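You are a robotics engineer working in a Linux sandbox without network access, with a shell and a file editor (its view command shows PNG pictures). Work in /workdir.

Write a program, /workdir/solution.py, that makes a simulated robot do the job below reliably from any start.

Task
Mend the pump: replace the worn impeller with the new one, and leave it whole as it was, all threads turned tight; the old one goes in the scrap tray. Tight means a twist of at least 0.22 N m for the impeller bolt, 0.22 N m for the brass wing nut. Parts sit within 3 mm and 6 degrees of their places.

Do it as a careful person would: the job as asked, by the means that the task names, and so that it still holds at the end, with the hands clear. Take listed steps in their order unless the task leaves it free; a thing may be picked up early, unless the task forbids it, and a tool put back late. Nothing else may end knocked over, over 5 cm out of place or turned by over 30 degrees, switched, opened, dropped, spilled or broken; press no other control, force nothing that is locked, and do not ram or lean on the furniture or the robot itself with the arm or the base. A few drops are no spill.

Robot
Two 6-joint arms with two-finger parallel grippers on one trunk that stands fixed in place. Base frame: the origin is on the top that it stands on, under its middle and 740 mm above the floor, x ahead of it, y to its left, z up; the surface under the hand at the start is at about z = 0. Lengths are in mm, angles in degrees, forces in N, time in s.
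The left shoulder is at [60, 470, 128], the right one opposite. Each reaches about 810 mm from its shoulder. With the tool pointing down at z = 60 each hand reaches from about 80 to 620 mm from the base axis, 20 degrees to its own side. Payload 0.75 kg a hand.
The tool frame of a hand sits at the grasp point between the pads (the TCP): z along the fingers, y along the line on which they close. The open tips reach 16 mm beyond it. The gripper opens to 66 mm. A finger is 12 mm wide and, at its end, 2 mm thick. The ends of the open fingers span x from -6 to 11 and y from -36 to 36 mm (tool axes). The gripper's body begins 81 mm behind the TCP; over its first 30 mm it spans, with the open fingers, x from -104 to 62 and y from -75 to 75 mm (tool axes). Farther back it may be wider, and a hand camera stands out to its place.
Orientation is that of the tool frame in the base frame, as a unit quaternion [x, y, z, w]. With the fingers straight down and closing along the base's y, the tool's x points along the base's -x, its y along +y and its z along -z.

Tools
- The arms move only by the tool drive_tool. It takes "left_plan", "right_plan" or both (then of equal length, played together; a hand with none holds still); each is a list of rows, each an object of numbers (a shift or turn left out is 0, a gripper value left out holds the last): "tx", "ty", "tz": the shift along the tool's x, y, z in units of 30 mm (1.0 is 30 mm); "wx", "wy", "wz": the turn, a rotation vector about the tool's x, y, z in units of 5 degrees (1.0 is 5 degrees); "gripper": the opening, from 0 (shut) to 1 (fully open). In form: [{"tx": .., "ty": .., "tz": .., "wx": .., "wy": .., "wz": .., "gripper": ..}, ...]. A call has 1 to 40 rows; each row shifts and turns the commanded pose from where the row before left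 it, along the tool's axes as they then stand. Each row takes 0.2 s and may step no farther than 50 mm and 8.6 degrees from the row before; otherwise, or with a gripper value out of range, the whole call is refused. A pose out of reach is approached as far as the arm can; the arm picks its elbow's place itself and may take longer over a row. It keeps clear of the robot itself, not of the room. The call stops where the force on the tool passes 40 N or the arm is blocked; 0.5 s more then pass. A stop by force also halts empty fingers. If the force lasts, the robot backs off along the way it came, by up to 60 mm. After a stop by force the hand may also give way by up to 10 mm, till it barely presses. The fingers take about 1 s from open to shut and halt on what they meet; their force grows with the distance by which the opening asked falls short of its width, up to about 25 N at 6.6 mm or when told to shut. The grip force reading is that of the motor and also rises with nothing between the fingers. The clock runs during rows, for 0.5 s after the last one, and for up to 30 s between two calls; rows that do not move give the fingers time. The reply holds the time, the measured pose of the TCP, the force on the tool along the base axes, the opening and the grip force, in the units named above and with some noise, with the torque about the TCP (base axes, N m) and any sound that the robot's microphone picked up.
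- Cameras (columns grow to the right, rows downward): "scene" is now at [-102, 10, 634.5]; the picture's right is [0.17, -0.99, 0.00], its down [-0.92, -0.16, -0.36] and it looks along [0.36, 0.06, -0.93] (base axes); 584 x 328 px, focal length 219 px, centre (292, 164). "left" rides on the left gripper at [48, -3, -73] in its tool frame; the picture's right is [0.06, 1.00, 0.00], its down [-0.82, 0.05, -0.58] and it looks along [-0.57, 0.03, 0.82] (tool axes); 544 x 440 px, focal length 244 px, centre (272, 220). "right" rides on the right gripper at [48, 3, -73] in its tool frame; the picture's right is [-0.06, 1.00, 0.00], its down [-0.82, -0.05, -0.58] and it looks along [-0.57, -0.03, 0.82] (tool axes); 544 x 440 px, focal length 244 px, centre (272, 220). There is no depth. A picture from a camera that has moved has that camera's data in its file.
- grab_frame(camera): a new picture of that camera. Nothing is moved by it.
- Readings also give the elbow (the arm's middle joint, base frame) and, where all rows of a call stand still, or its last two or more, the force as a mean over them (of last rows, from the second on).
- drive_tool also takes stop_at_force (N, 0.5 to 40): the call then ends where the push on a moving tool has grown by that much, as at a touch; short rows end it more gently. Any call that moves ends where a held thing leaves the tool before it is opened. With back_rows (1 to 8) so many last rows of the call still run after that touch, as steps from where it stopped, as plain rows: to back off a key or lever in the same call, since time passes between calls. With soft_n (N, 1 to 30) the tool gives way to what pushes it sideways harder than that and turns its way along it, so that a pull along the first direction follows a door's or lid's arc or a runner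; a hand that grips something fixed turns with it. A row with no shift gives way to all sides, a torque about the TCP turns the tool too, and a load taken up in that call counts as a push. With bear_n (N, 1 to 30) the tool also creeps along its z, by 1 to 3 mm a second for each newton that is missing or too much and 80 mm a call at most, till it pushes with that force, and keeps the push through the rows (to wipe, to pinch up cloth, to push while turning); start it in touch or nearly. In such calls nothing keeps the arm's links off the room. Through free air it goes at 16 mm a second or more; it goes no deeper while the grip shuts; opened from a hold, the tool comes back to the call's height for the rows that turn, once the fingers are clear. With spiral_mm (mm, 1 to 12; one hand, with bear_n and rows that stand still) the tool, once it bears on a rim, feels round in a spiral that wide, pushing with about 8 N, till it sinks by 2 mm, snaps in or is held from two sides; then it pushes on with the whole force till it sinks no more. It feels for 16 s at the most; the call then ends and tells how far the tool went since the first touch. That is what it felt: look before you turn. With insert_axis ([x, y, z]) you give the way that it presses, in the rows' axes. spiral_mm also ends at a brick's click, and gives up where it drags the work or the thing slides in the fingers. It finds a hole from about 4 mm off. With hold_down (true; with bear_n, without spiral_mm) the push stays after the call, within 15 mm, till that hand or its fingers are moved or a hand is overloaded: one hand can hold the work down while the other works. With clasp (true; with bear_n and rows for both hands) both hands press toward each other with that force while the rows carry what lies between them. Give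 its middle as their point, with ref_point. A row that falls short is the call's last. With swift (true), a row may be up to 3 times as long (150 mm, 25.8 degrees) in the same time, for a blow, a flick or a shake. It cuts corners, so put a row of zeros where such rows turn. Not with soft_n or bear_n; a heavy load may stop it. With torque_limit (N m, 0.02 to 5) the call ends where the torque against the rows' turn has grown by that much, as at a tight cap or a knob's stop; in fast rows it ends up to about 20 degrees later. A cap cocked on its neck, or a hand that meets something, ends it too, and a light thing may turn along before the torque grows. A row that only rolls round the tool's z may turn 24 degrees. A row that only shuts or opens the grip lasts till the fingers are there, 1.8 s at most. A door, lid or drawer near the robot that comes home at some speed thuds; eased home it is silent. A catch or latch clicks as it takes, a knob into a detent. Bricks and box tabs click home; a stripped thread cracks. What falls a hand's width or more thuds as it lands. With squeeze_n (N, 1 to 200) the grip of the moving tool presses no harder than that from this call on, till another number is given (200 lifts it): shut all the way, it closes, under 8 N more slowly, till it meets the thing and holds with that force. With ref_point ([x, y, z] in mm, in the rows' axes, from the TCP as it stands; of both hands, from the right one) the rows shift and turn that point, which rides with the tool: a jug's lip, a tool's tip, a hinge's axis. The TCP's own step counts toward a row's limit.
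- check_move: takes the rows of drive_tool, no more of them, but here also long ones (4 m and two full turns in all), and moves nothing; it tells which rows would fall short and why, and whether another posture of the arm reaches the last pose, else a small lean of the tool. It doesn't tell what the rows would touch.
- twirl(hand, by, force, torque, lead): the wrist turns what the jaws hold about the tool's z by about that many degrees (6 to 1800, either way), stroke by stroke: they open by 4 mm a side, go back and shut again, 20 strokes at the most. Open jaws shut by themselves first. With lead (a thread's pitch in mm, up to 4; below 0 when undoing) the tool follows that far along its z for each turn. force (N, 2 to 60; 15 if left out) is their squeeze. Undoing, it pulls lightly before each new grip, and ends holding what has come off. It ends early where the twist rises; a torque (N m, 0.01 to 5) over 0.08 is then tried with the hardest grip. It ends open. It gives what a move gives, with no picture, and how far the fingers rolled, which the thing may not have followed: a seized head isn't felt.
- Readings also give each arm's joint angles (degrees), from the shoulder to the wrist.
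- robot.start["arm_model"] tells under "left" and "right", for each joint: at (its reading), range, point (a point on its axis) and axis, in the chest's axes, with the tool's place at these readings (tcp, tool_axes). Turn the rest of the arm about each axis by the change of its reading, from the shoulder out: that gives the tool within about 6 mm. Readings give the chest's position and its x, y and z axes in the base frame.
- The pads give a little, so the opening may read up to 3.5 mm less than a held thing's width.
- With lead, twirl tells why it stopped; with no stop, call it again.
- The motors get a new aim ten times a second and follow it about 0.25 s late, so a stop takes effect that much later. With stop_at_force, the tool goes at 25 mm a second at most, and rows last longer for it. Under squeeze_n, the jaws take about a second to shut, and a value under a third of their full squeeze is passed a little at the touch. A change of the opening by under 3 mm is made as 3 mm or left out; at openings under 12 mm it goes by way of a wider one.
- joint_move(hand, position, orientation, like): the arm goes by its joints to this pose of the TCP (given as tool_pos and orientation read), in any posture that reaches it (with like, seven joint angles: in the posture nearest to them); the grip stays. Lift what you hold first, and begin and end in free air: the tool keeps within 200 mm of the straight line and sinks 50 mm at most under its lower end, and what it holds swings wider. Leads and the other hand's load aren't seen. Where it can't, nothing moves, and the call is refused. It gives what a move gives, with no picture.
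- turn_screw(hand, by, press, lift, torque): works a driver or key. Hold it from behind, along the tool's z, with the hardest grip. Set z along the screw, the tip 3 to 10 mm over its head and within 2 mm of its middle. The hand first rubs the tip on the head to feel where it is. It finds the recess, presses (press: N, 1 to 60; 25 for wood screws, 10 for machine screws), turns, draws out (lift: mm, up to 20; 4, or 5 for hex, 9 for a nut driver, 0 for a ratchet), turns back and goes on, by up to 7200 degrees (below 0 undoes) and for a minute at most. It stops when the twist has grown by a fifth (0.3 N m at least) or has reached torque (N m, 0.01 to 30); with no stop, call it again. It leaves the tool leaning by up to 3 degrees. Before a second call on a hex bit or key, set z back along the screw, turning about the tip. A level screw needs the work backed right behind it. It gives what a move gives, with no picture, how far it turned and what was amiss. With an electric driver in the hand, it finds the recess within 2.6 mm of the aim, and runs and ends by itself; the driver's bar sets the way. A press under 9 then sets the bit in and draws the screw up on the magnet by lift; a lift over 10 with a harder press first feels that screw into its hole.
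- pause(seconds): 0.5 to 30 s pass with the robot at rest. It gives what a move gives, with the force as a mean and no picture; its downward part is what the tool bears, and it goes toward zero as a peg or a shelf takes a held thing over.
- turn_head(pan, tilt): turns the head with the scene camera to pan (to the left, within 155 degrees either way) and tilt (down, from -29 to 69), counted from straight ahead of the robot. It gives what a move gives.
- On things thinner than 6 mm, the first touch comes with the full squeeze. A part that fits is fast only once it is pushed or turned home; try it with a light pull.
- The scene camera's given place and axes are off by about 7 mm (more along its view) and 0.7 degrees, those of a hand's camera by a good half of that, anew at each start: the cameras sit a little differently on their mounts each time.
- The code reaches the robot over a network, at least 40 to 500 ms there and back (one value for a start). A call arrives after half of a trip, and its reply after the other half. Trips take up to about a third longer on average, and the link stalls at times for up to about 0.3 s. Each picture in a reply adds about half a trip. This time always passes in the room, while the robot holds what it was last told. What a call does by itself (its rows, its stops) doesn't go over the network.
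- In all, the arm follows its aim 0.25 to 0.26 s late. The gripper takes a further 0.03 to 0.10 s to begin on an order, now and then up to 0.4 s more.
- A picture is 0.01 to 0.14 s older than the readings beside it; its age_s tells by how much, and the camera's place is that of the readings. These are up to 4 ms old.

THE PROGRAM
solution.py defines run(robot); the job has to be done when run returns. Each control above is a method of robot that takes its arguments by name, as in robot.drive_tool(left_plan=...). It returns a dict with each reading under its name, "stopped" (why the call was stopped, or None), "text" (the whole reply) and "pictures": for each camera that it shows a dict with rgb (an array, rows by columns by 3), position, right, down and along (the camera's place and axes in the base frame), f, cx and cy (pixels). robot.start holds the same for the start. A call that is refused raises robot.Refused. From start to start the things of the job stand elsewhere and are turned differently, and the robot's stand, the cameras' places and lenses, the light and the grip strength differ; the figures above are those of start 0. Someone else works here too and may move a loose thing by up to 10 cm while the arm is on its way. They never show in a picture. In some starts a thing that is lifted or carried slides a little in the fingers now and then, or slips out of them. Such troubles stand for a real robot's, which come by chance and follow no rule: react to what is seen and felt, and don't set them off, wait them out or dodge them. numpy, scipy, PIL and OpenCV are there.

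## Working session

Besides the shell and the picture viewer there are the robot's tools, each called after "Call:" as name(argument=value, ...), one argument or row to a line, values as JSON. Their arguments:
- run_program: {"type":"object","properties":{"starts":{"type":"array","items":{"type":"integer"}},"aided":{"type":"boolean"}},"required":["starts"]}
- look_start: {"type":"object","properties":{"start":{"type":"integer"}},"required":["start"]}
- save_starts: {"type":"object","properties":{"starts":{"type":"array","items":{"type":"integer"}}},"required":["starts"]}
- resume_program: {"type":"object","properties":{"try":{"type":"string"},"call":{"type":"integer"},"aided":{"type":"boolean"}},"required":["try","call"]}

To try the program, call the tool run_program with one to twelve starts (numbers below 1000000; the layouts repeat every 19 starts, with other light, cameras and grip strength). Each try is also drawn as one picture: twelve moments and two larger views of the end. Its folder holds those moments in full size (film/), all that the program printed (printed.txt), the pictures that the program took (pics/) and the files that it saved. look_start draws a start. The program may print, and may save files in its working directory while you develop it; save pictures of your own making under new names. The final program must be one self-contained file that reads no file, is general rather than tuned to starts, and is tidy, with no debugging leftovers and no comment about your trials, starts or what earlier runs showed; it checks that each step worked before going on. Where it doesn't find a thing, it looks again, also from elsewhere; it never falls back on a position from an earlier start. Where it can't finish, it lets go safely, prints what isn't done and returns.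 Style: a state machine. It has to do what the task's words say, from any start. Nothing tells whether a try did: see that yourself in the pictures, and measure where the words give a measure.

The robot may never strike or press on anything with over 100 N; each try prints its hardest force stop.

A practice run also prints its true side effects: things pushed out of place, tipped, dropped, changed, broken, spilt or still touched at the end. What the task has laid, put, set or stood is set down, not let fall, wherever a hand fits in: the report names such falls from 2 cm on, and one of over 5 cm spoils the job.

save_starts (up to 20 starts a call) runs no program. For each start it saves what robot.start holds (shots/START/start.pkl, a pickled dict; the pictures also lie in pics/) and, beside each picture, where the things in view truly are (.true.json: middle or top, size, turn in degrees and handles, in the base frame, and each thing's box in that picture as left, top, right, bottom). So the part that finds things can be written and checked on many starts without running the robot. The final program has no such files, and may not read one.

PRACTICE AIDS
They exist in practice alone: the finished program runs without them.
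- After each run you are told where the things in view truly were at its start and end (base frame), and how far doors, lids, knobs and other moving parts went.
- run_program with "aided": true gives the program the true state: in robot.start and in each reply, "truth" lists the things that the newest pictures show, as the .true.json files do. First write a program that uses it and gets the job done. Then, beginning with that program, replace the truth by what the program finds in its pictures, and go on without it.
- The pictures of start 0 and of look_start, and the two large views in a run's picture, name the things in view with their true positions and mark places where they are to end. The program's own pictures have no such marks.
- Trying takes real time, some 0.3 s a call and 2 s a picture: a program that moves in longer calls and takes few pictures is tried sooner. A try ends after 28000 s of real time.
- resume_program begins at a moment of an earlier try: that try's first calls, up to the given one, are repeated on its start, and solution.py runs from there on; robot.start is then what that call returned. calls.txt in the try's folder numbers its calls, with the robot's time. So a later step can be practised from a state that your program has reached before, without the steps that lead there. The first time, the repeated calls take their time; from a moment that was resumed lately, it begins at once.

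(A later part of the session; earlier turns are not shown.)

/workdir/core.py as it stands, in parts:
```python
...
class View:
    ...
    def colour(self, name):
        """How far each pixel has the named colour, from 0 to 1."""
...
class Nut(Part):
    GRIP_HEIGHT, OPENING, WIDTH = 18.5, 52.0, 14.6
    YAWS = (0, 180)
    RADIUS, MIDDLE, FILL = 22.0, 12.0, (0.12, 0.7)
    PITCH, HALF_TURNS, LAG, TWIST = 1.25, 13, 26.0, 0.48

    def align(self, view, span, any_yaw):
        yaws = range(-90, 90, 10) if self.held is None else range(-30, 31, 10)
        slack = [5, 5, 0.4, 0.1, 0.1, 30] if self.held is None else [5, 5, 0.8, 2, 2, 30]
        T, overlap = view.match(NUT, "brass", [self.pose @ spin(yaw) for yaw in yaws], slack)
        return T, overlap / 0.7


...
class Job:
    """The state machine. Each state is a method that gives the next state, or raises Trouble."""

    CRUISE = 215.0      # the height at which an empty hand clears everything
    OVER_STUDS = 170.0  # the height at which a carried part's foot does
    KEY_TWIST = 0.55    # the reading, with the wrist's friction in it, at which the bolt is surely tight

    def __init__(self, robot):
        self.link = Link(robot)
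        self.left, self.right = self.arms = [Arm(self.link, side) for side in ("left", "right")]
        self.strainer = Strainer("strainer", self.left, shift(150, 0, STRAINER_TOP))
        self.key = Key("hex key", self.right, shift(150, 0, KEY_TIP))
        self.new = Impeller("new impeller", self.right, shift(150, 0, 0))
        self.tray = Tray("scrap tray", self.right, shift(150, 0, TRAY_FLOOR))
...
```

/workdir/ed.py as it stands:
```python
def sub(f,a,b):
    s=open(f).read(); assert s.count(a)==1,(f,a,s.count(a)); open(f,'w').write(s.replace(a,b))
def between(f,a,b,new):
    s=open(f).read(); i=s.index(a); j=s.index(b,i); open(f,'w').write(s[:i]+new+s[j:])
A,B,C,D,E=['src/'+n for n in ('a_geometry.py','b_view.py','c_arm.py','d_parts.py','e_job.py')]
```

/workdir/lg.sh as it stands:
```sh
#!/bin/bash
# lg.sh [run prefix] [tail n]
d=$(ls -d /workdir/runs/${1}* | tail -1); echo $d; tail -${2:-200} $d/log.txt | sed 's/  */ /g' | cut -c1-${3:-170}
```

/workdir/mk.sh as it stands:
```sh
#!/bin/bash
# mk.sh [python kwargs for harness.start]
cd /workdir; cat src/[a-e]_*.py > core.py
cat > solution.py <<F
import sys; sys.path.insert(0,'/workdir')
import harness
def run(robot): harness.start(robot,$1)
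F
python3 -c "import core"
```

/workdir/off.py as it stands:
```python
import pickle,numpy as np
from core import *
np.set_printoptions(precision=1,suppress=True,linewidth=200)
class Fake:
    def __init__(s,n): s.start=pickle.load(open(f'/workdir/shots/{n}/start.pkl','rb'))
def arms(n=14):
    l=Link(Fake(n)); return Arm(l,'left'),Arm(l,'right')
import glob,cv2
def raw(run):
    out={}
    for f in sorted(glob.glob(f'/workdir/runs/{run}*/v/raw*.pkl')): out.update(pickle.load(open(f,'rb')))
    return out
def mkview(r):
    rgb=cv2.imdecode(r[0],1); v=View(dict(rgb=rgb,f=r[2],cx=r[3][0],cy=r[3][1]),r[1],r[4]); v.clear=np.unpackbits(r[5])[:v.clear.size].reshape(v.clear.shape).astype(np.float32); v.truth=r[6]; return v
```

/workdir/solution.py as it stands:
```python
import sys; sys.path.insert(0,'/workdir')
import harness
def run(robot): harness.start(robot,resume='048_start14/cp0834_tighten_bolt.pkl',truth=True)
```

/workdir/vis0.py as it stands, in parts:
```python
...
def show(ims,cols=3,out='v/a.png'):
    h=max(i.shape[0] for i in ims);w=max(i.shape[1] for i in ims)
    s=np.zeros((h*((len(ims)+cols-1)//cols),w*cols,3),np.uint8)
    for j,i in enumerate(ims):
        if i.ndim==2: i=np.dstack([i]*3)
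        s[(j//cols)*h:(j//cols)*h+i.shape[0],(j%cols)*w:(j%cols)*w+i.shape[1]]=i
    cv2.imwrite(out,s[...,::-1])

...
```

```bash
cd /workdir && ./lg.sh 049 200 140 | grep -v "^ screw [2-8] " | sed 's/\[(\[/(/; s/\.0,/,/g' | cut -c1-135
```

```text
/workdir/runs/049_start14
== tighten_bolt call 834 t 1131.0
 glide 5 7.7 7.9 [[-1.5, -1.1, -0.3, 0.7, -0.8], [1.1, 0.9, -0.1, -0.4, -0.1], [15.2, 13.1, 11.6, 8.4, 0.4]]
 see impeller bolt [192.05 48.16 131.06] 0 0.0 d [-0.65 -2.24 0.06] 1.06
 see impeller bolt [194.59 48.35 130.85] 0 0.0 d [ 1.88 -2.06 -0.15] 1.13
 see impeller bolt [195.92 49.05 130.94] 0 0.0 d [ 3.22 -1.35 -0.06] 1.25
 sight [ 0.67 0.12 11.47] d [ 0.74 1.82 -0.46 -0.07 -1.22 0. ] 1.32 [-107, -37]
 glide 22 7.65 11.9 [[0.4, 0.5, 0.4, 0.5, 0.4], [0.1, 0.3, 0.4, 0.4, 0.1], [-3.2, -3.2, -3.2, -3.2, -3.3]]
 swing 127 [-0.44 1.05 -3.46] 0.2 (190, 50, 120.0], -47, 0)]
 swing 123 [-0.66 0.91 -3.69] 0.37 (190, 50, 120.0], -50, 0)]
 swing 119 [-0.75 0.57 -3.65] 0.42 (190, 50, 120.0], -53, 0)]
 swing 115 [-0.6 0.42 -3.68] 0.5 (190, 50, 120.0], -57, 0)]
 swing 111 [-0.68 0.71 -3.8 ] 0.58 (190, 50, 120.0], -60, 0)]
 glide 7 8.7 9.4 [[0.9, 1, -0.3, 0.3, 0.5], [-2.5, -2.4, -0.8, 0.2, 0.4], [-10.5, -6.8, -6.2, -2.7, 1.1]]
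== return_key call 885 t 1199.0
 best 18.75 -3
 see hex key [ 270.39 -183.76 93.97] -2 3.3 d [4.72 1.62 0.17] 2.07
 hole [-7.58 -0.71 35.55 -0. -0. -0. ] 0.88
 glide 31 5.1 6.5 [[0.4, 1, 1.3, 1.5, 0.2], [-0.8, -0.9, -1.3, -1.4, -1.2], [-6.7, -7.1, -7.6, -8.1, -10.2]]
 glide 14 5.9 11.2 [[-0, -0.2, 0.1, 0.6, 1.3], [0.3, 0.3, 0.3, 0.2, -0.3], [2.8, 1, 0.5, 0.3, 0.2]]
 see hex key [ 260.05 -187.85 4.63] 0 1.5 d [-7.68 -3.17 0.17] 1.32
== seat_strainer call 937 t 1255.8
 best 24.7 -45
 see strainer [219.58 271.72 34.42] 90 0.1 d [-0.78 0.1 0.54] 2.11
 see strainer [219.78 271.51 35.94] 90 0.4 d [ 0.19 -0.22 1.51] 2.04
 glide 13 6.2 6.2 [[-0.1, -0.2, 0.1, 0, 0.3], [-0.2, 0, 0.1, -0, 0.1], [3.8, 3.2, 2.6, 1.4, 0.4]]
 see strainer [219.93 271.52 35.2 ] 90 0.5 d [ 0.15 0.01 -0.74] 1.82
 glide 8 7.4 9.4 [[-4.3, -2.9, -1.8, -0.9, -0.1], [-0.1, 0.2, 0.3, 0.2, 0.3], [-9.3, -6.8, -4.3, -1.9, 0.6]]
 best 16.88 -45
 see strainer [192.99 53.1 182.05] 90 1.1 d [ 0.05 -0.03 0.01] 1.47
 glide 31 4.65 14.8 [[0, 0.2, 0.4, 0.7, 0.6], [-0.4, -0.4, 0.1, 0, 0.0], [1.2, 0.8, 0.7, 0.2, 0.2]]
 see strainer [193.97 51.14 142.35] 90 0.3 d [-0.5 0.2 -1.4] 2.02
== refit_nut call 998 t 1315.5
 best 23.61 -118
 see left wing nut [ 60.44 232.26 -0.45] -118 0.2 d [ 0.31 -0.04 -0.14] 1.31
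 see left wing nut [ 59.82 231.48 0.36] -118 0.1 d [-0.62 -0.78 0.81] 1.33
 glide 13 6.4 6.4 [[0.5, 0.5, 0.3, 0.1, 0.1], [-0.2, -0.1, -0.1, -0.1, 0.1], [3.6, 2.5, 1.5, 1.3, 0.0]]
 see left wing nut [ 61.05 232.14 1.52] -118 0.1 d [1.23 0.66 1.17] 1.33
 glide 10 10.35 10.3 [[-3.9, -2.6, -1.3, 0.1, 0.2], [0.3, 0.2, 0.2, 0.3, 0.3], [-11, -7.9, -5.3, -2.1, 0.9]]
 see strainer [193.54 48.96 144.08] 90 0.4 d [ 0.84 -1.44 2.02] 1.84
 see left wing nut [191.14 113.89 176.25] 55 0.9 d [ 0.69 0.55 -0.88] 1.37
 glide 21 5.6 14.8 [[-0.2, -1.2, -1.5, -1.5, -1.5], [-0.1, -0.6, -0.7, -0.7, -0.7], [-0.3, -0.8, -2.2, -2.2, -2.2]]
 screw 0 -0.03 14.6 [ 0.48 2.44 14.51] [-1.8 3.7 15. ] (190, 112, 161.0], 75, 0)]
 glide 13 6.1 5.9 [[-0.4, -0.3, -0.2, -0.2, 0.6], [0.2, -0.1, -0, 0.1, -0.0], [-3.8, -2.5, -2.2, -1.2, 0.6]]
 screw 1 -0.06 14.6 [ 1.16 2.76 19.1 ] [-4.3 19.1 -1.6] (190, 112, 160.0], -105, 0)]
 glide 5 4.7 4.7 [[1.4, 1.5, 1.6, 2.1, 1.2], [-1, -1, -0.5, 0, 0.3], [2, 2.1, 2.1, 2.1, -0.4]]
 glide 6 6.0 6.0 [[0.5, -0, -0.6, -1.2, -1.1], [0.9, 0.8, 0.1, 0.3, -0.0], [-1.8, -1.7, -1.5, -1.2, 0.2]]
 glide 6 4.7 4.7 [[0.2, 0.7, 1.2, 1.4, 1.2], [-0.5, -0.6, -0.6, -0.6, 0.3], [2.4, 2.4, 2.1, 2, 0.3]]
 glide 8 5.4 5.4 [[-0.3, 0.5, 1.2, 1.7, 0.9], [0.5, 0.4, 0.4, 0.4, 0.2], [1.3, 0.9, 1.2, 0.8, -0.5]]
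 glide 7 6.0 6.0 [[-0.5, -1, -0.4, -0.8, -0.1], [-0.6, -0.6, -0.5, -0.4, -0.6], [-3.1, -2.9, -1.5, -0.8, 0.7]]
 screw 9 -0.05 14.6 [ 1.08 2.8 19.78] [-1.9 7.6 1. ] (190, 112, 155.0], -104, 0)]
 glide 6 5.35 5.1 [[0.6, 0.6, 1.9, 1.9, 0.8], [1.1, 1, 0.4, -0.5, -0.6], [2.9, 2.9, 3, 2.4, 0.2]]
 screw 10 -0.04 14.8 [ 1.57 3.51 15.37] [1.6 1.3 5.7] (190, 112, 155.0], 75, 0)]
 glide 4 5.6 5.8 [[-0.7, -0.8, -0.8, -0.5], [-1.2, -1.1, -1.1, -0.4], [-2.5, -2.4, -0.9, -0.7]]
 screw 11 -0.15 14.6 [ 0.79 2.5 18.54] [-6.5 18.3 -2.8] (190, 112, 154.0], -104, 0)]
 glide 5 4.9 4.9 [[0.5, 0.8, 0.8, 1.9, 1.3], [1.3, 1.2, 0.8, 0.4, -0.4], [1.7, 1.8, 1.7, 1.5, 0.7]]
 STOP stopped in row 3 (left hand): the torque grew by the amount asked; the commanded pose is now the measured one
 tight -0.15 14.8 174.18 (190, 112, 154.0], -115, 0)]
 tight -0.28 14.8 172.81 (190, 112, 154.0], -115, 0)]
 tight -0.51 15.0 170.27 (190, 112, 154.0], -116, 0)]
 screw 12 -0.51 15.0 [-2.28 -0.4 15.85] [ 0.1 -1. 0. ] (190, 112, 154.0], -116, 0)]
== refit_nut call 1171 t 1553.5
 best 24.06 15
 see right wing nut [ 253.2 -340.92 -2.01] 15 0.2 d [ 0.74 -0.25 0.3 ] 1.36
 see right wing nut [ 253.14 -340.66 -1.07] 15 0.2 d [-0.06 0.26 0.93] 1.33
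 glide 13 6.3 6.0 [[-0.2, -0.1, -0.1, -0.5, -0.5], [-0.1, -0.1, -0.1, -0.1, 0.1], [3.7, 2.8, 1.6, 1.3, -0.3]]
 see right wing nut [ 251.98 -341.18 0.23] 15 0.2 d [-1.16 -0.52 1.31] 1.34
 glide 10 10.1 9.8 [[-2.2, -1, -0.1, 0.5, 0.2], [0.1, -0.5, -0.5, -0.6, -0.5], [-9.6, -7, -3.5, -1.3, 1.8]]
 see strainer [193.32 49.52 143.78] 90 0.3 d [ 0.61 -0.89 1.72] 1.5
 see right wing nut [193.78 -10.82 182.96] 133 1.7 d [-0.33 0.86 -1.14] 1.32
 glide 22 5.55 12.7 [[0.2, 0, 0.2, 0.2, 0.3], [-0.2, 0.3, 0.3, 0.3, 0.4], [0.5, -1.1, -1.6, -1.7, -1.7]]
 screw 0 -0.12 15.0 [-1.54 0.61 14.64] [-0.4 3. 0.2] (190, -12, 161.0], -41, 0)]
 glide 6 6.85 7.0 [[-1.3, -1.4, -2, -1.7, -1.3], [-0.9, -0.9, -0.8, -0.6, -0.2], [-3.8, -3.7, -3.3, -1.8, 0.2]]
 screw 1 -0.05 15.0 [-1.68 0.77 19.52] [0.1 3.1 4.3] (190, -12, 160.0], 140, 0)]
 glide 5 6.1 6.1 [[-0.4, -0, 0.4, 1.1, 0.9], [1, 1.1, 1.1, 0.5, 0.4], [1.8, 1.7, 1.7, 1.5, -0.1]]
 screw 9 -0.03 14.6 [-1.06 0.59 17.41] [-0.2 2.5 -0.6] (190, -12, 155.0], 153, 0)]
 screw 10 -0.06 14.6 [-1.34 0.68 17.93] [0.6 2.5 0.4] (190, -12, 155.0], -25, 0)]
 screw 11 -0.05 14.6 [-1.55 1.02 17.79] [ 0. 1.7 -0.2] (190, -12, 154.0], 156, 0)]
 STOP stopped in row 4 (right hand): the torque grew by the amount asked; the commanded pose is now the measured one
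 tight -0.17 14.6 158.65 (190, -12, 154.0], 136, 0)]
 tight -0.21 14.6 157.53 (190, -12, 154.0], 135, 0)]
 tight -0.26 14.5 154.74 (190, -12, 154.0], 133, 0)]
 tight -0.35 14.5 151.51 (190, -12, 154.0], 131, 0)]
 tight -0.35 14.5 149.03 (190, -12, 154.0], 128, 0)]
 tight -0.39 14.5 146.13 (190, -12, 154.0], 126, 0)]
 tight -0.43 14.5 143.21 (190, -12, 154.0], 123, 0)]
 tight -0.53 14.5 140.43 (190, -12, 154.0], 121, 0)]
 screw 12 -0.53 14.5 [-0.55 -0.09 18.88] [3.1 3.9 3.2] (190, -12, 154.0], 121, 0)]
end call 1313 t 1756.1
```

View /workdir/runs/049_start14/film.png

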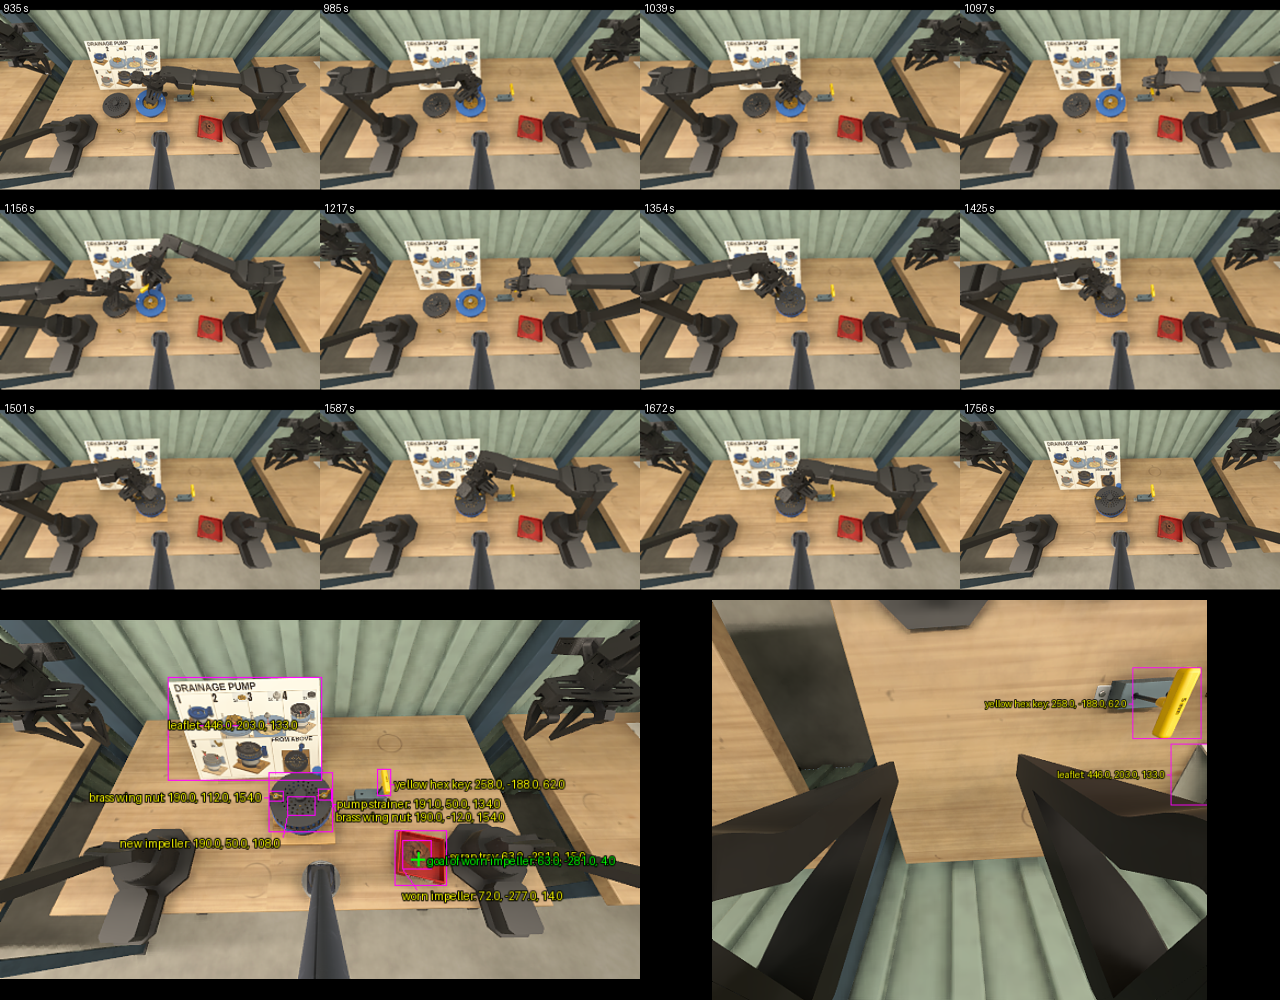

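```bash
cd /workdir; ls runs/049*/*.pkl | xargs -n1 basename | tr '\n' ' '; ./mk.sh "resume='049_start14/cp1171_refit_nut.pkl',truth=True,patch=lambda j,n:setattr(harness.core.Nut,'TWIST',1.6) or setattr(harness.core.Job,'screw_down',(lambda f:lambda s,p:(setattr(type(p),'HALF_TURNS',8),f(s,p))[1])(harness.core.Job.screw_down)) if False else setattr(harness.core.Nut,'TWIST',1.6)"
```

```text
cp0834_tighten_bolt.pkl cp0885_return_key.pkl cp0937_seat_strainer.pkl cp0998_refit_nut.pkl cp1171_refit_nut.pkl 
```

Call:
resume_program(
  try="049_start14",
  call=1171,
  aided=true,
)

```text
start 14: the program ran to its end; ended at 1781 s after 176 calls; force stops 0; side effects: none; picture: runs/050_start14/film.png
truly, at the start (base frame, mm): new impeller middle [122.0, -127.0, 10.0], turned -100.0 degrees; pump strainer middle [190.0, 50.0, 134.0], turned -90.0 degrees; brass wing nut middle [190.0, 112.0, 154.0], turned -90.0 degrees; brass wing nut middle [190.0, -12.0, 154.0], turned -90.0 degrees; worn impeller middle [190.0, 50.0, 108.0], turned -90.0 degrees; scrap tray top [63.0, -282.0, 4.0], turned 75.0 degrees; yellow hex key middle [259.0, -186.0, 62.0], turned 0.0 degrees; leaflet middle [446.0, 203.0, 133.0], turned -88.0 degrees; scrap tray middle [63.0, -282.0, 15.0], turned -105.0 degrees
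truly, at the end (base frame, mm): new impeller middle [190.0, 50.0, 108.0], turned -84.0 degrees; pump strainer middle [191.0, 50.0, 134.0], turned -90.0 degrees; brass wing nut middle [190.0, 112.0, 154.0], turned -118.0 degrees; brass wing nut middle [190.0, -12.0, 154.0], turned 87.0 degrees; worn impeller middle [72.0, -277.0, 14.0], turned -64.0 degrees; scrap tray top [63.0, -281.0, 4.0], turned 75.0 degrees; yellow hex key middle [258.0, -188.0, 62.0], turned 0.0 degrees; scrap tray middle [63.0, -281.0, 15.0], turned -105.0 degrees; leaflet middle [446.0, 203.0, 133.0], turned -88.0 degrees
```

```bash
cd /workdir && ./lg.sh 050 200 140 | grep "tight\|SOUND\|STOP\|screw 1[0-9]" | sed 's/\[(\[.*\], \(-*[0-9]*\).0, 0)\]/yaw \1/; s/ tight//' | cut -c1-60 | tr '\n' '|'
```

```text
 screw 10 -0.05 14.6 [-1.72 0.54 17.4 ] [0.1 6.9 4.7] yaw -2| screw 11 -0.03 14.6 [-1.92 0.69 17.2 ] [-1.2 -2.3 0. ] yaw | STOP stopped in row 4 (right hand): the torque grew by the | -0.25 14.6 160.92 yaw 140| -0.25 14.6 159.84 yaw 138| -0.34 14.6 156.96 yaw 136| -0.37 14.6 153.81 yaw 133| -0.36 14.6 151.06 yaw 131| -0.46 14.6 148.41 yaw 129| -0.53 14.6 145.45 yaw 126| -0.52 15.0 142.63 yaw 125| -0.56 15.3 139.91 yaw 123| -0.61 15.5 136.75 yaw 121| -0.64 15.6 134.32 yaw 120| -0.7 16.0 131.48 yaw 119| -0.77 16.0 128.52 yaw 116| -0.82 16.2 125.75 yaw 114| -0.9 16.2 122.91 yaw 111| -1.0 16.3 120.06 yaw 108| -1.05 16.3 117.17 yaw 106| -1.14 16.3 114.73 yaw 103| -1.18 16.3 112.06 yaw 101| -1.28 16.3 109.33 yaw 98| -1.39 16.5 106.71 yaw 95| -1.45 16.5 103.77 yaw 93| -1.58 16.5 101.22 yaw 90| -1.61 16.7 98.54 yaw 88| screw 12 -1.61 16.7 [ 0.18 0.32 17.65] [ 2. -2.9 -0.1] yaw |
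```

```bash
cd /workdir; python3 - <<'E'
from ed import *
sub(D,"26.0, 0.48","26.0, 0.65")
sub(E,"KEY_TWIST = 0.55","KEY_TWIST = 0.62")
E
./mk.sh ""
```

```text
(no output)
```

Call:
run_program(
  starts=[0,8,13,15,16,1],
  aided=true,
)

```text
start 0: the program ran to its end; ended at 486 s after 311 calls; force stops 0; side effects: none; picture: runs/051_start0/film.png
truly, at the start (base frame, mm): new impeller middle [126.0, -70.0, 10.0], turned 87.0 degrees; pump strainer middle [140.0, 100.0, 134.0], turned -90.0 degrees; brass wing nut middle [140.0, 162.0, 154.0], turned -90.0 degrees; brass wing nut middle [140.0, 38.0, 154.0], turned -90.0 degrees; worn impeller middle [140.0, 100.0, 108.0], turned -90.0 degrees; scrap tray top [17.0, -212.0, 4.0], turned 100.0 degrees; leaflet middle [456.0, 378.0, 133.0], turned -90.0 degrees; yellow hex key middle [209.0, -136.0, 62.0], turned 0.0 degrees
truly, at the end (base frame, mm): new impeller middle [126.0, -70.0, 10.0], turned 87.0 degrees; pump strainer middle [252.0, 354.0, 26.0], turned -90.0 degrees; impeller bolt middle [140.0, 100.0, 120.0], turned -90.0 degrees; brass wing nut middle [20.0, 278.0, 12.0], turned 45.0 degrees; brass wing nut middle [217.0, -284.0, 12.0], turned 28.0 degrees; worn impeller middle [140.0, 100.0, 108.0], turned -90.0 degrees; scrap tray top [17.0, -212.0, 4.0], turned 100.0 degrees; leaflet middle [456.0, 378.0, 133.0], turned -90.0 degrees; yellow hex key middle [209.0, -136.0, 62.0], turned 0.0 degrees
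park_strainer: the strainer is not where it was expected

start 8: the program ran to its end; ended at 452 s after 320 calls; force stops 0; side effects: none; picture: runs/051_start8/film.png
truly, at the start (base frame, mm): new impeller middle [145.0, -41.0, 10.0], turned -141.0 degrees; pump strainer middle [140.0, 100.0, 134.0], turned -90.0 degrees; brass wing nut middle [140.0, 162.0, 154.0], turned -90.0 degrees; brass wing nut middle [140.0, 38.0, 154.0], turned -90.0 degrees; worn impeller middle [140.0, 100.0, 108.0], turned -90.0 degrees; scrap tray top [84.0, -267.0, 4.0], turned 91.0 degrees; leaflet middle [382.0, 430.0, 133.0], turned -100.0 degrees; yellow hex key middle [209.0, -136.0, 62.0], turned 0.0 degrees; scrap tray middle [84.0, -267.0, 15.0], turned -89.0 degrees
truly, at the end (base frame, mm): new impeller middle [145.0, -41.0, 10.0], turned -141.0 degrees; pump strainer middle [8.0, 279.0, 26.0], turned -90.0 degrees; impeller bolt middle [140.0, 100.0, 120.0], turned -90.0 degrees; brass wing nut middle [192.0, 322.0, 12.0], turned 75.0 degrees; brass wing nut middle [273.0, -292.0, 12.0], turned 15.0 degrees; worn impeller middle [140.0, 100.0, 108.0], turned -90.0 degrees; scrap tray top [84.0, -267.0, 4.0], turned 91.0 degrees; leaflet middle [382.0, 430.0, 133.0], turned -100.0 degrees; yellow hex key middle [209.0, -136.0, 62.0], turned 0.0 degrees; scrap tray middle [84.0, -267.0, 15.0], turned -89.0 degrees
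park_strainer: the strainer is not where it was expected

start 13: the program ran to its end; ended at 473 s after 256 calls; force stops 0; side effects: pump nut1 is still touched; picture: runs/051_start13/film.png
truly, at the start (base frame, mm): new impeller middle [125.0, -81.0, 10.0], turned 170.0 degrees; pump strainer middle [190.0, 100.0, 134.0], turned -90.0 degrees; brass wing nut middle [190.0, 162.0, 154.0], turned -90.0 degrees; brass wing nut middle [190.0, 38.0, 154.0], turned -90.0 degrees; worn impeller middle [190.0, 100.0, 108.0], turned -90.0 degrees; scrap tray top [158.0, -238.0, 4.0], turned 73.0 degrees; yellow hex key middle [259.0, -136.0, 62.0], turned 0.0 degrees; leaflet middle [493.0, 228.0, 133.0], turned -88.0 degrees; scrap tray middle [158.0, -238.0, 15.0], turned -107.0 degrees
truly, at the end (base frame, mm): new impeller middle [125.0, -81.0, 10.0], turned 170.0 degrees; pump strainer middle [190.0, 100.0, 134.0], turned -90.0 degrees; brass wing nut middle [36.0, 261.0, 12.0], turned 64.0 degrees; brass wing nut middle [357.0, -286.0, 12.0], turned 0.0 degrees; worn impeller middle [190.0, 100.0, 108.0], turned -90.0 degrees; scrap tray top [158.0, -238.0, 4.0], turned 73.0 degrees; yellow hex key middle [259.0, -136.0, 62.0], turned 0.0 degrees; scrap tray middle [158.0, -238.0, 15.0], turned -107.0 degrees; leaflet middle [493.0, 228.0, 133.0], turned -88.0 degrees
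park_nut: the right wing nut stops 5 mm above its place

start 15: the program ran to its end; ended at 448 s after 259 calls; force stops 1, the hardest at 49 N; side effects: none; picture: runs/051_start15/film.png
truly, at the start (base frame, mm): new impeller middle [48.0, -120.0, 10.0], turned -85.0 degrees; pump strainer middle [190.0, 0.0, 134.0], turned -90.0 degrees; brass wing nut middle [190.0, 62.0, 154.0], turned -90.0 degrees; brass wing nut middle [190.0, -62.0, 154.0], turned -90.0 degrees; worn impeller middle [190.0, 0.0, 108.0], turned -90.0 degrees; scrap tray top [44.0, -265.0, 4.0], turned 95.0 degrees; yellow hex key middle [259.0, -236.0, 62.0], turned 0.0 degrees; scrap tray middle [44.0, -265.0, 15.0], turned -85.0 degrees; leaflet middle [464.0, 80.0, 133.0], turned -98.0 degrees
truly, at the end (base frame, mm): new impeller middle [48.0, -120.0, 10.0], turned -85.0 degrees; pump strainer middle [191.0, 1.0, 134.0], turned -90.0 degrees; brass wing nut middle [54.0, 179.0, 12.0], turned 67.0 degrees; brass wing nut middle [274.0, -414.0, 12.0], turned -15.0 degrees; worn impeller middle [190.0, 0.0, 108.0], turned -90.0 degrees; scrap tray top [44.0, -265.0, 4.0], turned 95.0 degrees; yellow hex key middle [259.0, -236.0, 62.0], turned 0.0 degrees; scrap tray middle [44.0, -265.0, 15.0], turned -85.0 degrees
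park_nut: stopped in row 1 (right hand): the force on the tool passed its limit at 49 N (the readings are from after the stop); the commanded pose is now the measured one

start 16: the program ran to its end; ended at 468 s after 344 calls; force stops 0; side effects: none; picture: runs/051_start16/film.png
truly, at the start (base frame, mm): new impeller middle [19.0, -138.0, 10.0], turned -83.0 degrees; pump strainer middle [190.0, 0.0, 134.0], turned -90.0 degrees; brass wing nut middle [190.0, 62.0, 154.0], turned -90.0 degrees; brass wing nut middle [190.0, -62.0, 154.0], turned -90.0 degrees; worn impeller middle [190.0, 0.0, 108.0], turned -90.0 degrees; scrap tray top [80.0, -278.0, 4.0], turned 98.0 degrees; yellow hex key middle [259.0, -236.0, 62.0], turned 0.0 degrees; leaflet middle [387.0, 335.0, 133.0], turned -89.0 degrees; scrap tray middle [80.0, -278.0, 15.0], turned -82.0 degrees
truly, at the end (base frame, mm): new impeller middle [19.0, -138.0, 10.0], turned -83.0 degrees; pump strainer middle [166.0, 218.0, 26.0], turned -90.0 degrees; impeller bolt middle [190.0, 0.0, 120.0], turned -90.0 degrees; brass wing nut middle [36.0, 148.0, 12.0], turned 93.0 degrees; brass wing nut middle [411.0, -171.0, 12.0], turned 16.0 degrees; worn impeller middle [190.0, 0.0, 108.0], turned -90.0 degrees; scrap tray top [80.0, -278.0, 4.0], turned 98.0 degrees; leaflet middle [387.0, 335.0, 133.0], turned -89.0 degrees; yellow hex key middle [259.0, -236.0, 62.0], turned 0.0 degrees; scrap tray middle [80.0, -278.0, 15.0], turned -82.0 degrees
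park_strainer: the strainer is not where it was expected

start 1: the program ran to its end; ended at 761 s after 533 calls; force stops 0; side effects: pump worn is still touched; picture: runs/051_start1/film.png
truly, at the start (base frame, mm): new impeller middle [122.0, -53.0, 10.0], turned -160.0 degrees; pump strainer middle [140.0, 100.0, 134.0], turned -90.0 degrees; brass wing nut middle [140.0, 162.0, 154.0], turned -90.0 degrees; brass wing nut middle [140.0, 38.0, 154.0], turned -90.0 degrees; worn impeller middle [140.0, 100.0, 108.0], turned -90.0 degrees; scrap tray top [31.0, -227.0, 4.0], turned 98.0 degrees; leaflet middle [440.0, 361.0, 133.0], turned -86.0 degrees; yellow hex key middle [209.0, -136.0, 62.0], turned 0.0 degrees
truly, at the end (base frame, mm): new impeller middle [122.0, -53.0, 10.0], turned -160.0 degrees; pump strainer middle [241.0, 344.0, 26.0], turned -90.0 degrees; impeller bolt middle [140.0, 100.0, 121.0], turned 123.0 degrees; brass wing nut middle [25.0, 276.0, 12.0], turned 45.0 degrees; brass wing nut middle [230.0, -290.0, 12.0], turned 14.0 degrees; worn impeller middle [140.0, 100.0, 108.0], turned -86.0 degrees; scrap tray top [31.0, -227.0, 4.0], turned 98.0 degrees; yellow hex key middle [208.0, -136.0, 62.0], turned 0.0 degrees; scrap tray middle [31.0, -227.0, 15.0], turned -82.0 degrees; leaflet middle [440.0, 361.0, 133.0], turned -86.0 degrees
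undo_bolt: the fingers have missed the impeller bolt
```

```bash
cd /workdir; for s in 0 8 16; do ./lg.sh 051_start$s/ 1 >/dev/null 2>&1; echo "--- $s"; grep "survey\|mount" runs/051_start$s/log.txt | sed 's/  */ /g' | tail -3| cut -c1-150; tail -7 runs/051_start$s/log.txt | sed 's/  */ /g' | cut -c1-150; done; for s in 13 15; do echo "--- $s"; grep "survey\|mount" runs/051_start$s/log.txt | sed 's/  */ /g' | tail -3| cut -c1-150; tail -6 runs/051_start$s/log.txt | sed 's/  */ /g' | cut -c1-150; done; echo --- 1; tail -22 runs/051_start1/log.txt | sed 's/  */ /g' | cut -c1-150
```

```text
--- 0
survey [ 0. 0. 0. 0. 0. 0. -0. 0.18 -0.1 -0.71 2.54 -1.2 ] [135.33 98.67 141.92] res 1.03
survey [-0.6 -0.55 0.22 3.09 0.81 3.55 0. 0.03 0.09 -0.74 2.56 -0.9 ] [135.54 97.74 142.01] res 1.17
survey [-0.68 -0.45 0.14 3.08 0.87 3.41 0.04 0.07 0.02 -0.77 2.6 -0.67] [135.54 97.96 142.12] res 1.19
 glide 13 8.6 8.8 [[0.4, 0.6, 0.1, -0.4, -0.3], [-0.3, -0.2, -0.4, -0.4, -0.5], [-7.8, -5.2, -3.8, -1.3, 1.2]]
== park_strainer call 288 t 461.4
 best 22.17 -89
 see strainer [234.36 351.01 56.28] 89 1.0 d [-0.15 0.3 -0.04] 1.26
 glide 19 5.7 25.8 [[0.4, 0.4, 0.2, 0.2, 0.2], [-0.0, -0.1, 0.0, 0.0, 0.0], [0.8, 0.6, -0.1, -0.2, -0.3]]
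 see strainer [236.33 357.2 33.06] 90 2.4 d [ 0.12 5.33 -0.69] 0.28
end call 311 t 485.5
--- 8
survey [ 0. 0. 0. 0. 0. 0. -0.02 -0.09 -0.28 0.68 -0.39 -3.23] [142.92 100.28 141.9 ] res 0.84
survey [-0.4 -0.63 0.18 0.25 3.27 -0.92 0.52 -0.29 0.01 0.82 -0.44 -4.01] [136.03 100.02 141.97] res 0.84
survey [-1.09 -0.07 -0.19 0.57 3.37 -2.4 0.51 -0.29 -0.01 0.71 -0.39 -3.27] [137.31 99.82 142. ] res 1.22
 glide 12 7.8 7.6 [[-1.4, -0.7, -0.4, -0.2, 0.2], [-0.1, 0.1, 0.1, 0.2, 0.1], [-11.1, -7.3, -4.5, -2.6, 1.2]]
== park_strainer call 298 t 431.3
 best 24.28 -90
 see strainer [ 16.71 280.97 58.05] 91 0.9 d [-0.22 0.25 0.27] 1.44
 glide 18 5.0 21.8 [[0.3, 0.4, 0.7, 0.8, 0.8], [-0.1, -0.2, -0.2, -0.3, -0.3], [1.6, 1.5, 0.9, 0.5, 0.5]]
 see strainer [ 15.84 283.8 33.97] 92 1.0 d [ 0.3 4.53 -0.57] 0.25
end call 320 t 451.4
--- 16
survey [ 0. 0. 0. 0. 0. 0. 0.01 -0.09 -0.25 -3.1 -0.81 0.71] [201.52 -4.65 141.99] res 0.81
survey [ 0.17 0.38 -0.33 -3.5 0.7 -1.18 0.84 0.11 -0.46 -2.96 -0.85 0.04] [193.88 -1.18 141.88] res 1.08
survey [ 0.11 0.38 -0.47 -3.53 1.06 -1.61 1.06 0.34 -0.73 -3.04 -0.82 0.53] [193.19 0.55 141.81] res 1.13
 glide 9 8.8 8.8 [[-0.3, -0.9, -0.5, 0.1, 0.4], [-0.2, -0.1, 0.2, 0.3, 0.3], [-12.2, -10.2, -6.0, -2.7, 1.7]]
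== park_strainer call 323 t 448.5
 best 23.95 -90
 see strainer [155.48 220.92 59.28] 90 0.6 d [-0.23 0.28 0.13] 1.17
 glide 17 4.9 10.1 [[0.2, -0.3, -0.0, 0.3, 0.4], [0.2, 0.1, 0.2, 0.2, 0.1], [3.2, 2.3, 0.9, 0.6, 0.5]]
 see strainer [155.58 224.37 31.17] 91 5.0 d [-0.65 4.76 -3.36] 0.3
end call 344 t 468.0
--- 13
survey [ 0. 0. 0. 0. 0. 0. 0.01 -0.47 -0.14 -1.97 -1.37 2.41] [200.54 96.39 141.98] res 0.75
survey [-0.78 -0.44 0.15 2.81 0.01 -0.28 0.8 -0.67 0.14 -1.78 -1.44 1.4 ] [190.74 97.57 142.08] res 1.2
survey [-1.15 -0.07 0.02 3.07 -0.14 -1.1 0.7 -0.73 0.22 -1.81 -1.43 1.59] [192. 96.89 142.1 ] res 1.23
 glide 8 9.3 9.5 [[1.3, 0.9, -0.1, -0.3, 0.0], [0.3, 0.2, 0.2, -0.0, -0.4], [-9.8, -6.8, -6.1, -1.3, 3.2]]
== park_nut call 243 t 452.9
 best 24.69 26
 see right wing nut [ 361.12 -284.87 24.2 ] 2 0.6 d [-2.1 0.14 2.64] 1.33
 glide 12 5.8 14.2 [[-0.9, -1.3, -1.2, -1.1, -1.0], [0.0, -0.1, -0.4, -0.3, -0.4], [6.8, 6.4, 5.5, 5.5, 5.5]]
end call 256 t 472.4
--- 15
survey [ 0. 0. 0. 0. 0. 0. -0.01 -0.38 -0.41 4.99 0.5 -1.47] [176.91 9.23 141.97] res 0.58
survey [ 0.01 -1. 0.61 0.84 -0.41 -1.41 -1.5 -0.73 -0.01 4.93 0.5 -1.25] [189.27 3.89 142.14] res 1.01
survey [ 0.35 -0.95 0.77 0.83 -0.92 -0.53 -1.6 -0.95 0.26 4.99 0.49 -1.84] [188.78 2.41 142.16] res 1.32
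== park_nut call 242 t 425.1
 best 24.74 11
 see right wing nut [ 271.35 -410.23 24.68] -13 1.3 d [-1.23 0.96 2.53] 1.3
 glide 15 6.8 27.7 [[-0.5, -0.3, 0.0, 0.1, 0.0], [-0.6, 0.2, -0.0, -0.0, -0.0], [4.5, 4.2, 3.6, 3.4, 3.4]]
 STOP stopped in row 1 (right hand): the force on the tool passed its limit at 49 N (the readings are from after the stop); the commanded pose is now 
end call 259 t 447.5
--- 1
 swing 103 [ 0.45 -0.42 -3.25] 0.29 
 swing 107 [ 0.75 -0.18 -3.32] 0.27 
 swing 111 [ 0.86 0.72 -3.34] 0.05 
 swing 115 [-0.01 1.95 -3.32] 0.12 
 swing 119 [-0.56 2.65 -3.28] 0.14 
 swing 123 [-1.26 1.54 -3.38] 0.14 
 swing 127 [-1.34 1.04 -3.38] 0.15 
 swing 131 [-1.48 0.84 -3.26] 0.19 
 glide 5 9.3 10.7 [[0.0, -0.1, -2.0, -1.8, -0.9], [0.0, -0.1, -1.5, -1.9, -2.2], [-16.0, -16.0, -12.2, -4.3, 3.7]]
== return_key call 462 t 672.2
 best 18.79 1
 see hex key [ 198.35 -145.61 92.16] 0 2.1 d [ 0.4 -2.99 0.12] 2.04
 hole [-0.68 1.1 34.4 -0. -0. 0. ] 0.75
 glide 27 4.5 8.8 [[0.5, 0.2, -1.1, -0.4, 0.2], [-0.9, 0.2, -0.1, 0.1, -0.3], [-3.0, -3.9, -5.0, -5.2, -5.1]]
 glide 16 6.05 15.0 [[0.8, 0.9, 0.7, 0.7, 1.1], [-0.5, -0.3, -0.3, -0.6, -0.6], [2.1, 1.7, 1.1, 0.8, 0.8]]
 see hex key [ 194.95 -139.63 5.25] 0 0.3 d [-3.05 -1.26 -0.35] 1.3
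== undo_bolt call 512 t 730.2
 best -13.0 -139
 see impeller bolt [131.31 99.25 130.84] 90 0.0 d [-0.86 -0.26 -0.16] 1.33
 see impeller bolt [130.81 98.97 130.83] 90 0.0 d [-0.5 -0.28 -0. ] 1.32
 glide 12 5.9 5.7 [[-0.2, -0.1, 0.0, 0.3, -0.2], [-0.2, -0.2, -0.2, -0.3, -0.1], [4.1, 3.6, 1.9, 1.4, 0.2]]
end call 533 t 760.5
```

```bash
cd /workdir && python3 - <<'E'
import cv2,glob,numpy as np
from vis0 import show
ims=[]
for s in (0,16):
    for f in sorted(glob.glob(f'runs/051_start{s}/v/*.jpg'))[-3:]:
        ims.append(cv2.resize(cv2.imread(f)[::-1,::-1,::-1],(544,440),interpolation=cv2.INTER_AREA))
show(ims,3)
E
grep "see strainer" runs/051_start0/log.txt runs/051_start16/log.txt -h | sed 's/  */ /g'
```

```text
 see strainer [135.31 111.25 148.38] 89 2.8 d [-2.5 2.88 6.38] 1.8
 see strainer [137. 97.5 143.79] 89 0.2 d [-0.27 -0.4 1.82] 2.01
 see strainer [143.59 96.13 139.89] 86 4.1 d [ 8.27 -2.54 -2.03] 1.36
 see strainer [134.58 98.33 142.58] 90 0.1 d [-0.95 0.59 0.57] 2.05
 see strainer [135.8 98.09 142.81] 89 0.6 d [0.25 0.13 0.69] 2.08
 see strainer [135.36 98.06 143.91] 89 0.5 d [-0.44 -0.03 1.1 ] 2.09
 see strainer [135.25 98.16 143.76] 89 0.2 d [-0.11 0.1 -0.16] 1.85
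 see strainer [234.36 351.01 56.28] 89 1.0 d [-0.15 0.3 -0.04] 1.26
 see strainer [236.33 357.2 33.06] 90 2.4 d [ 0.12 5.33 -0.69] 0.28
 see strainer [185.3 -3.64 139.16] 90 3.1 d [ 5.68 -1.83 -2.84] 1.97
 see strainer [198.33 -6.52 142.69] 91 0.5 d [ 0.34 -1.51 0.73] 2.01
 see strainer [182.1 -9.08 148.26] 92 3.9 d [-19.43 -4.44 6.27] 1.18
 see strainer [192.79 -0.04 140.93] 91 0.5 d [-1.08 1.15 -0.96] 1.81
 see strainer [193.51 2.48 140.24] 90 0.7 d [ 0.32 1.92 -1.57] 1.86
 see strainer [193.5 2.41 141.37] 90 0.4 d [-0.01 -0.07 1.13] 1.95
 see strainer [193.37 3.11 141.43] 90 0.2 d [-0.13 0.7 0.06] 1.75
 see strainer [155.48 220.92 59.28] 90 0.6 d [-0.23 0.28 0.13] 1.17
 see strainer [155.58 224.37 31.17] 91 5.0 d [-0.65 4.76 -3.36] 0.3
```

View /workdir/v/a.png

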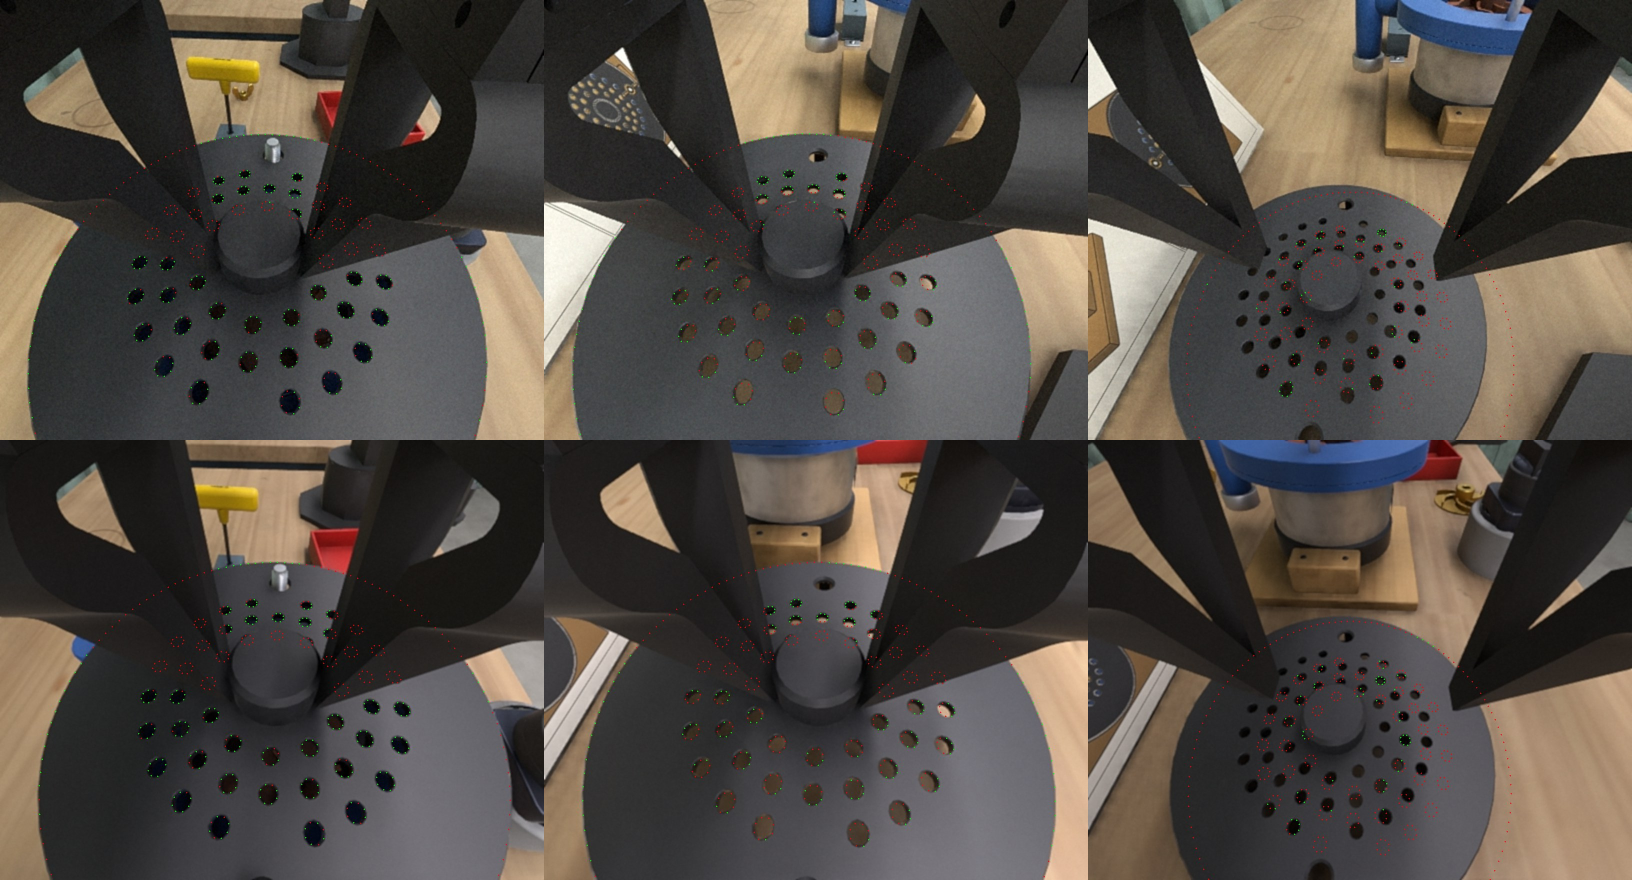

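```bash
cd /workdir && export OMP_NUM_THREADS=1 && cat > t69.py <<'E'
from off import *
from vis0 import show
R=raw('045'); ims=[]
print(list(R))
for n in list(R)[3:5]:
    v=mkview(R[n]); print(n,[(t['name'],t.get('centre'),t.get('size'),t.get('yaw')) for t in v.truth if 'tray' in t['name']][:2])
    im=v.rgb.copy(); im[(v.colour('red')>.5)]=(255,0,255); ims+= [v.rgb[::-1,::-1],im[::-1,::-1]]
show(ims,2)
E
python3 t69.py
```

```text
[553, 556, 558, 581, 599, 623, 625, 628, 630, 642, 655, 690, 693]
581 [('scrap tray', None, [116.0, 116.0], 75.0), ('scrap tray', [63.0, -282.0, 15.0], [125.0, 125.0, 30.0], -105.0)]
599 [('scrap tray', None, [116.0, 116.0], 75.0), ('scrap tray', [63.0, -282.0, 15.0], [125.0, 125.0, 30.0], -105.0)]
```

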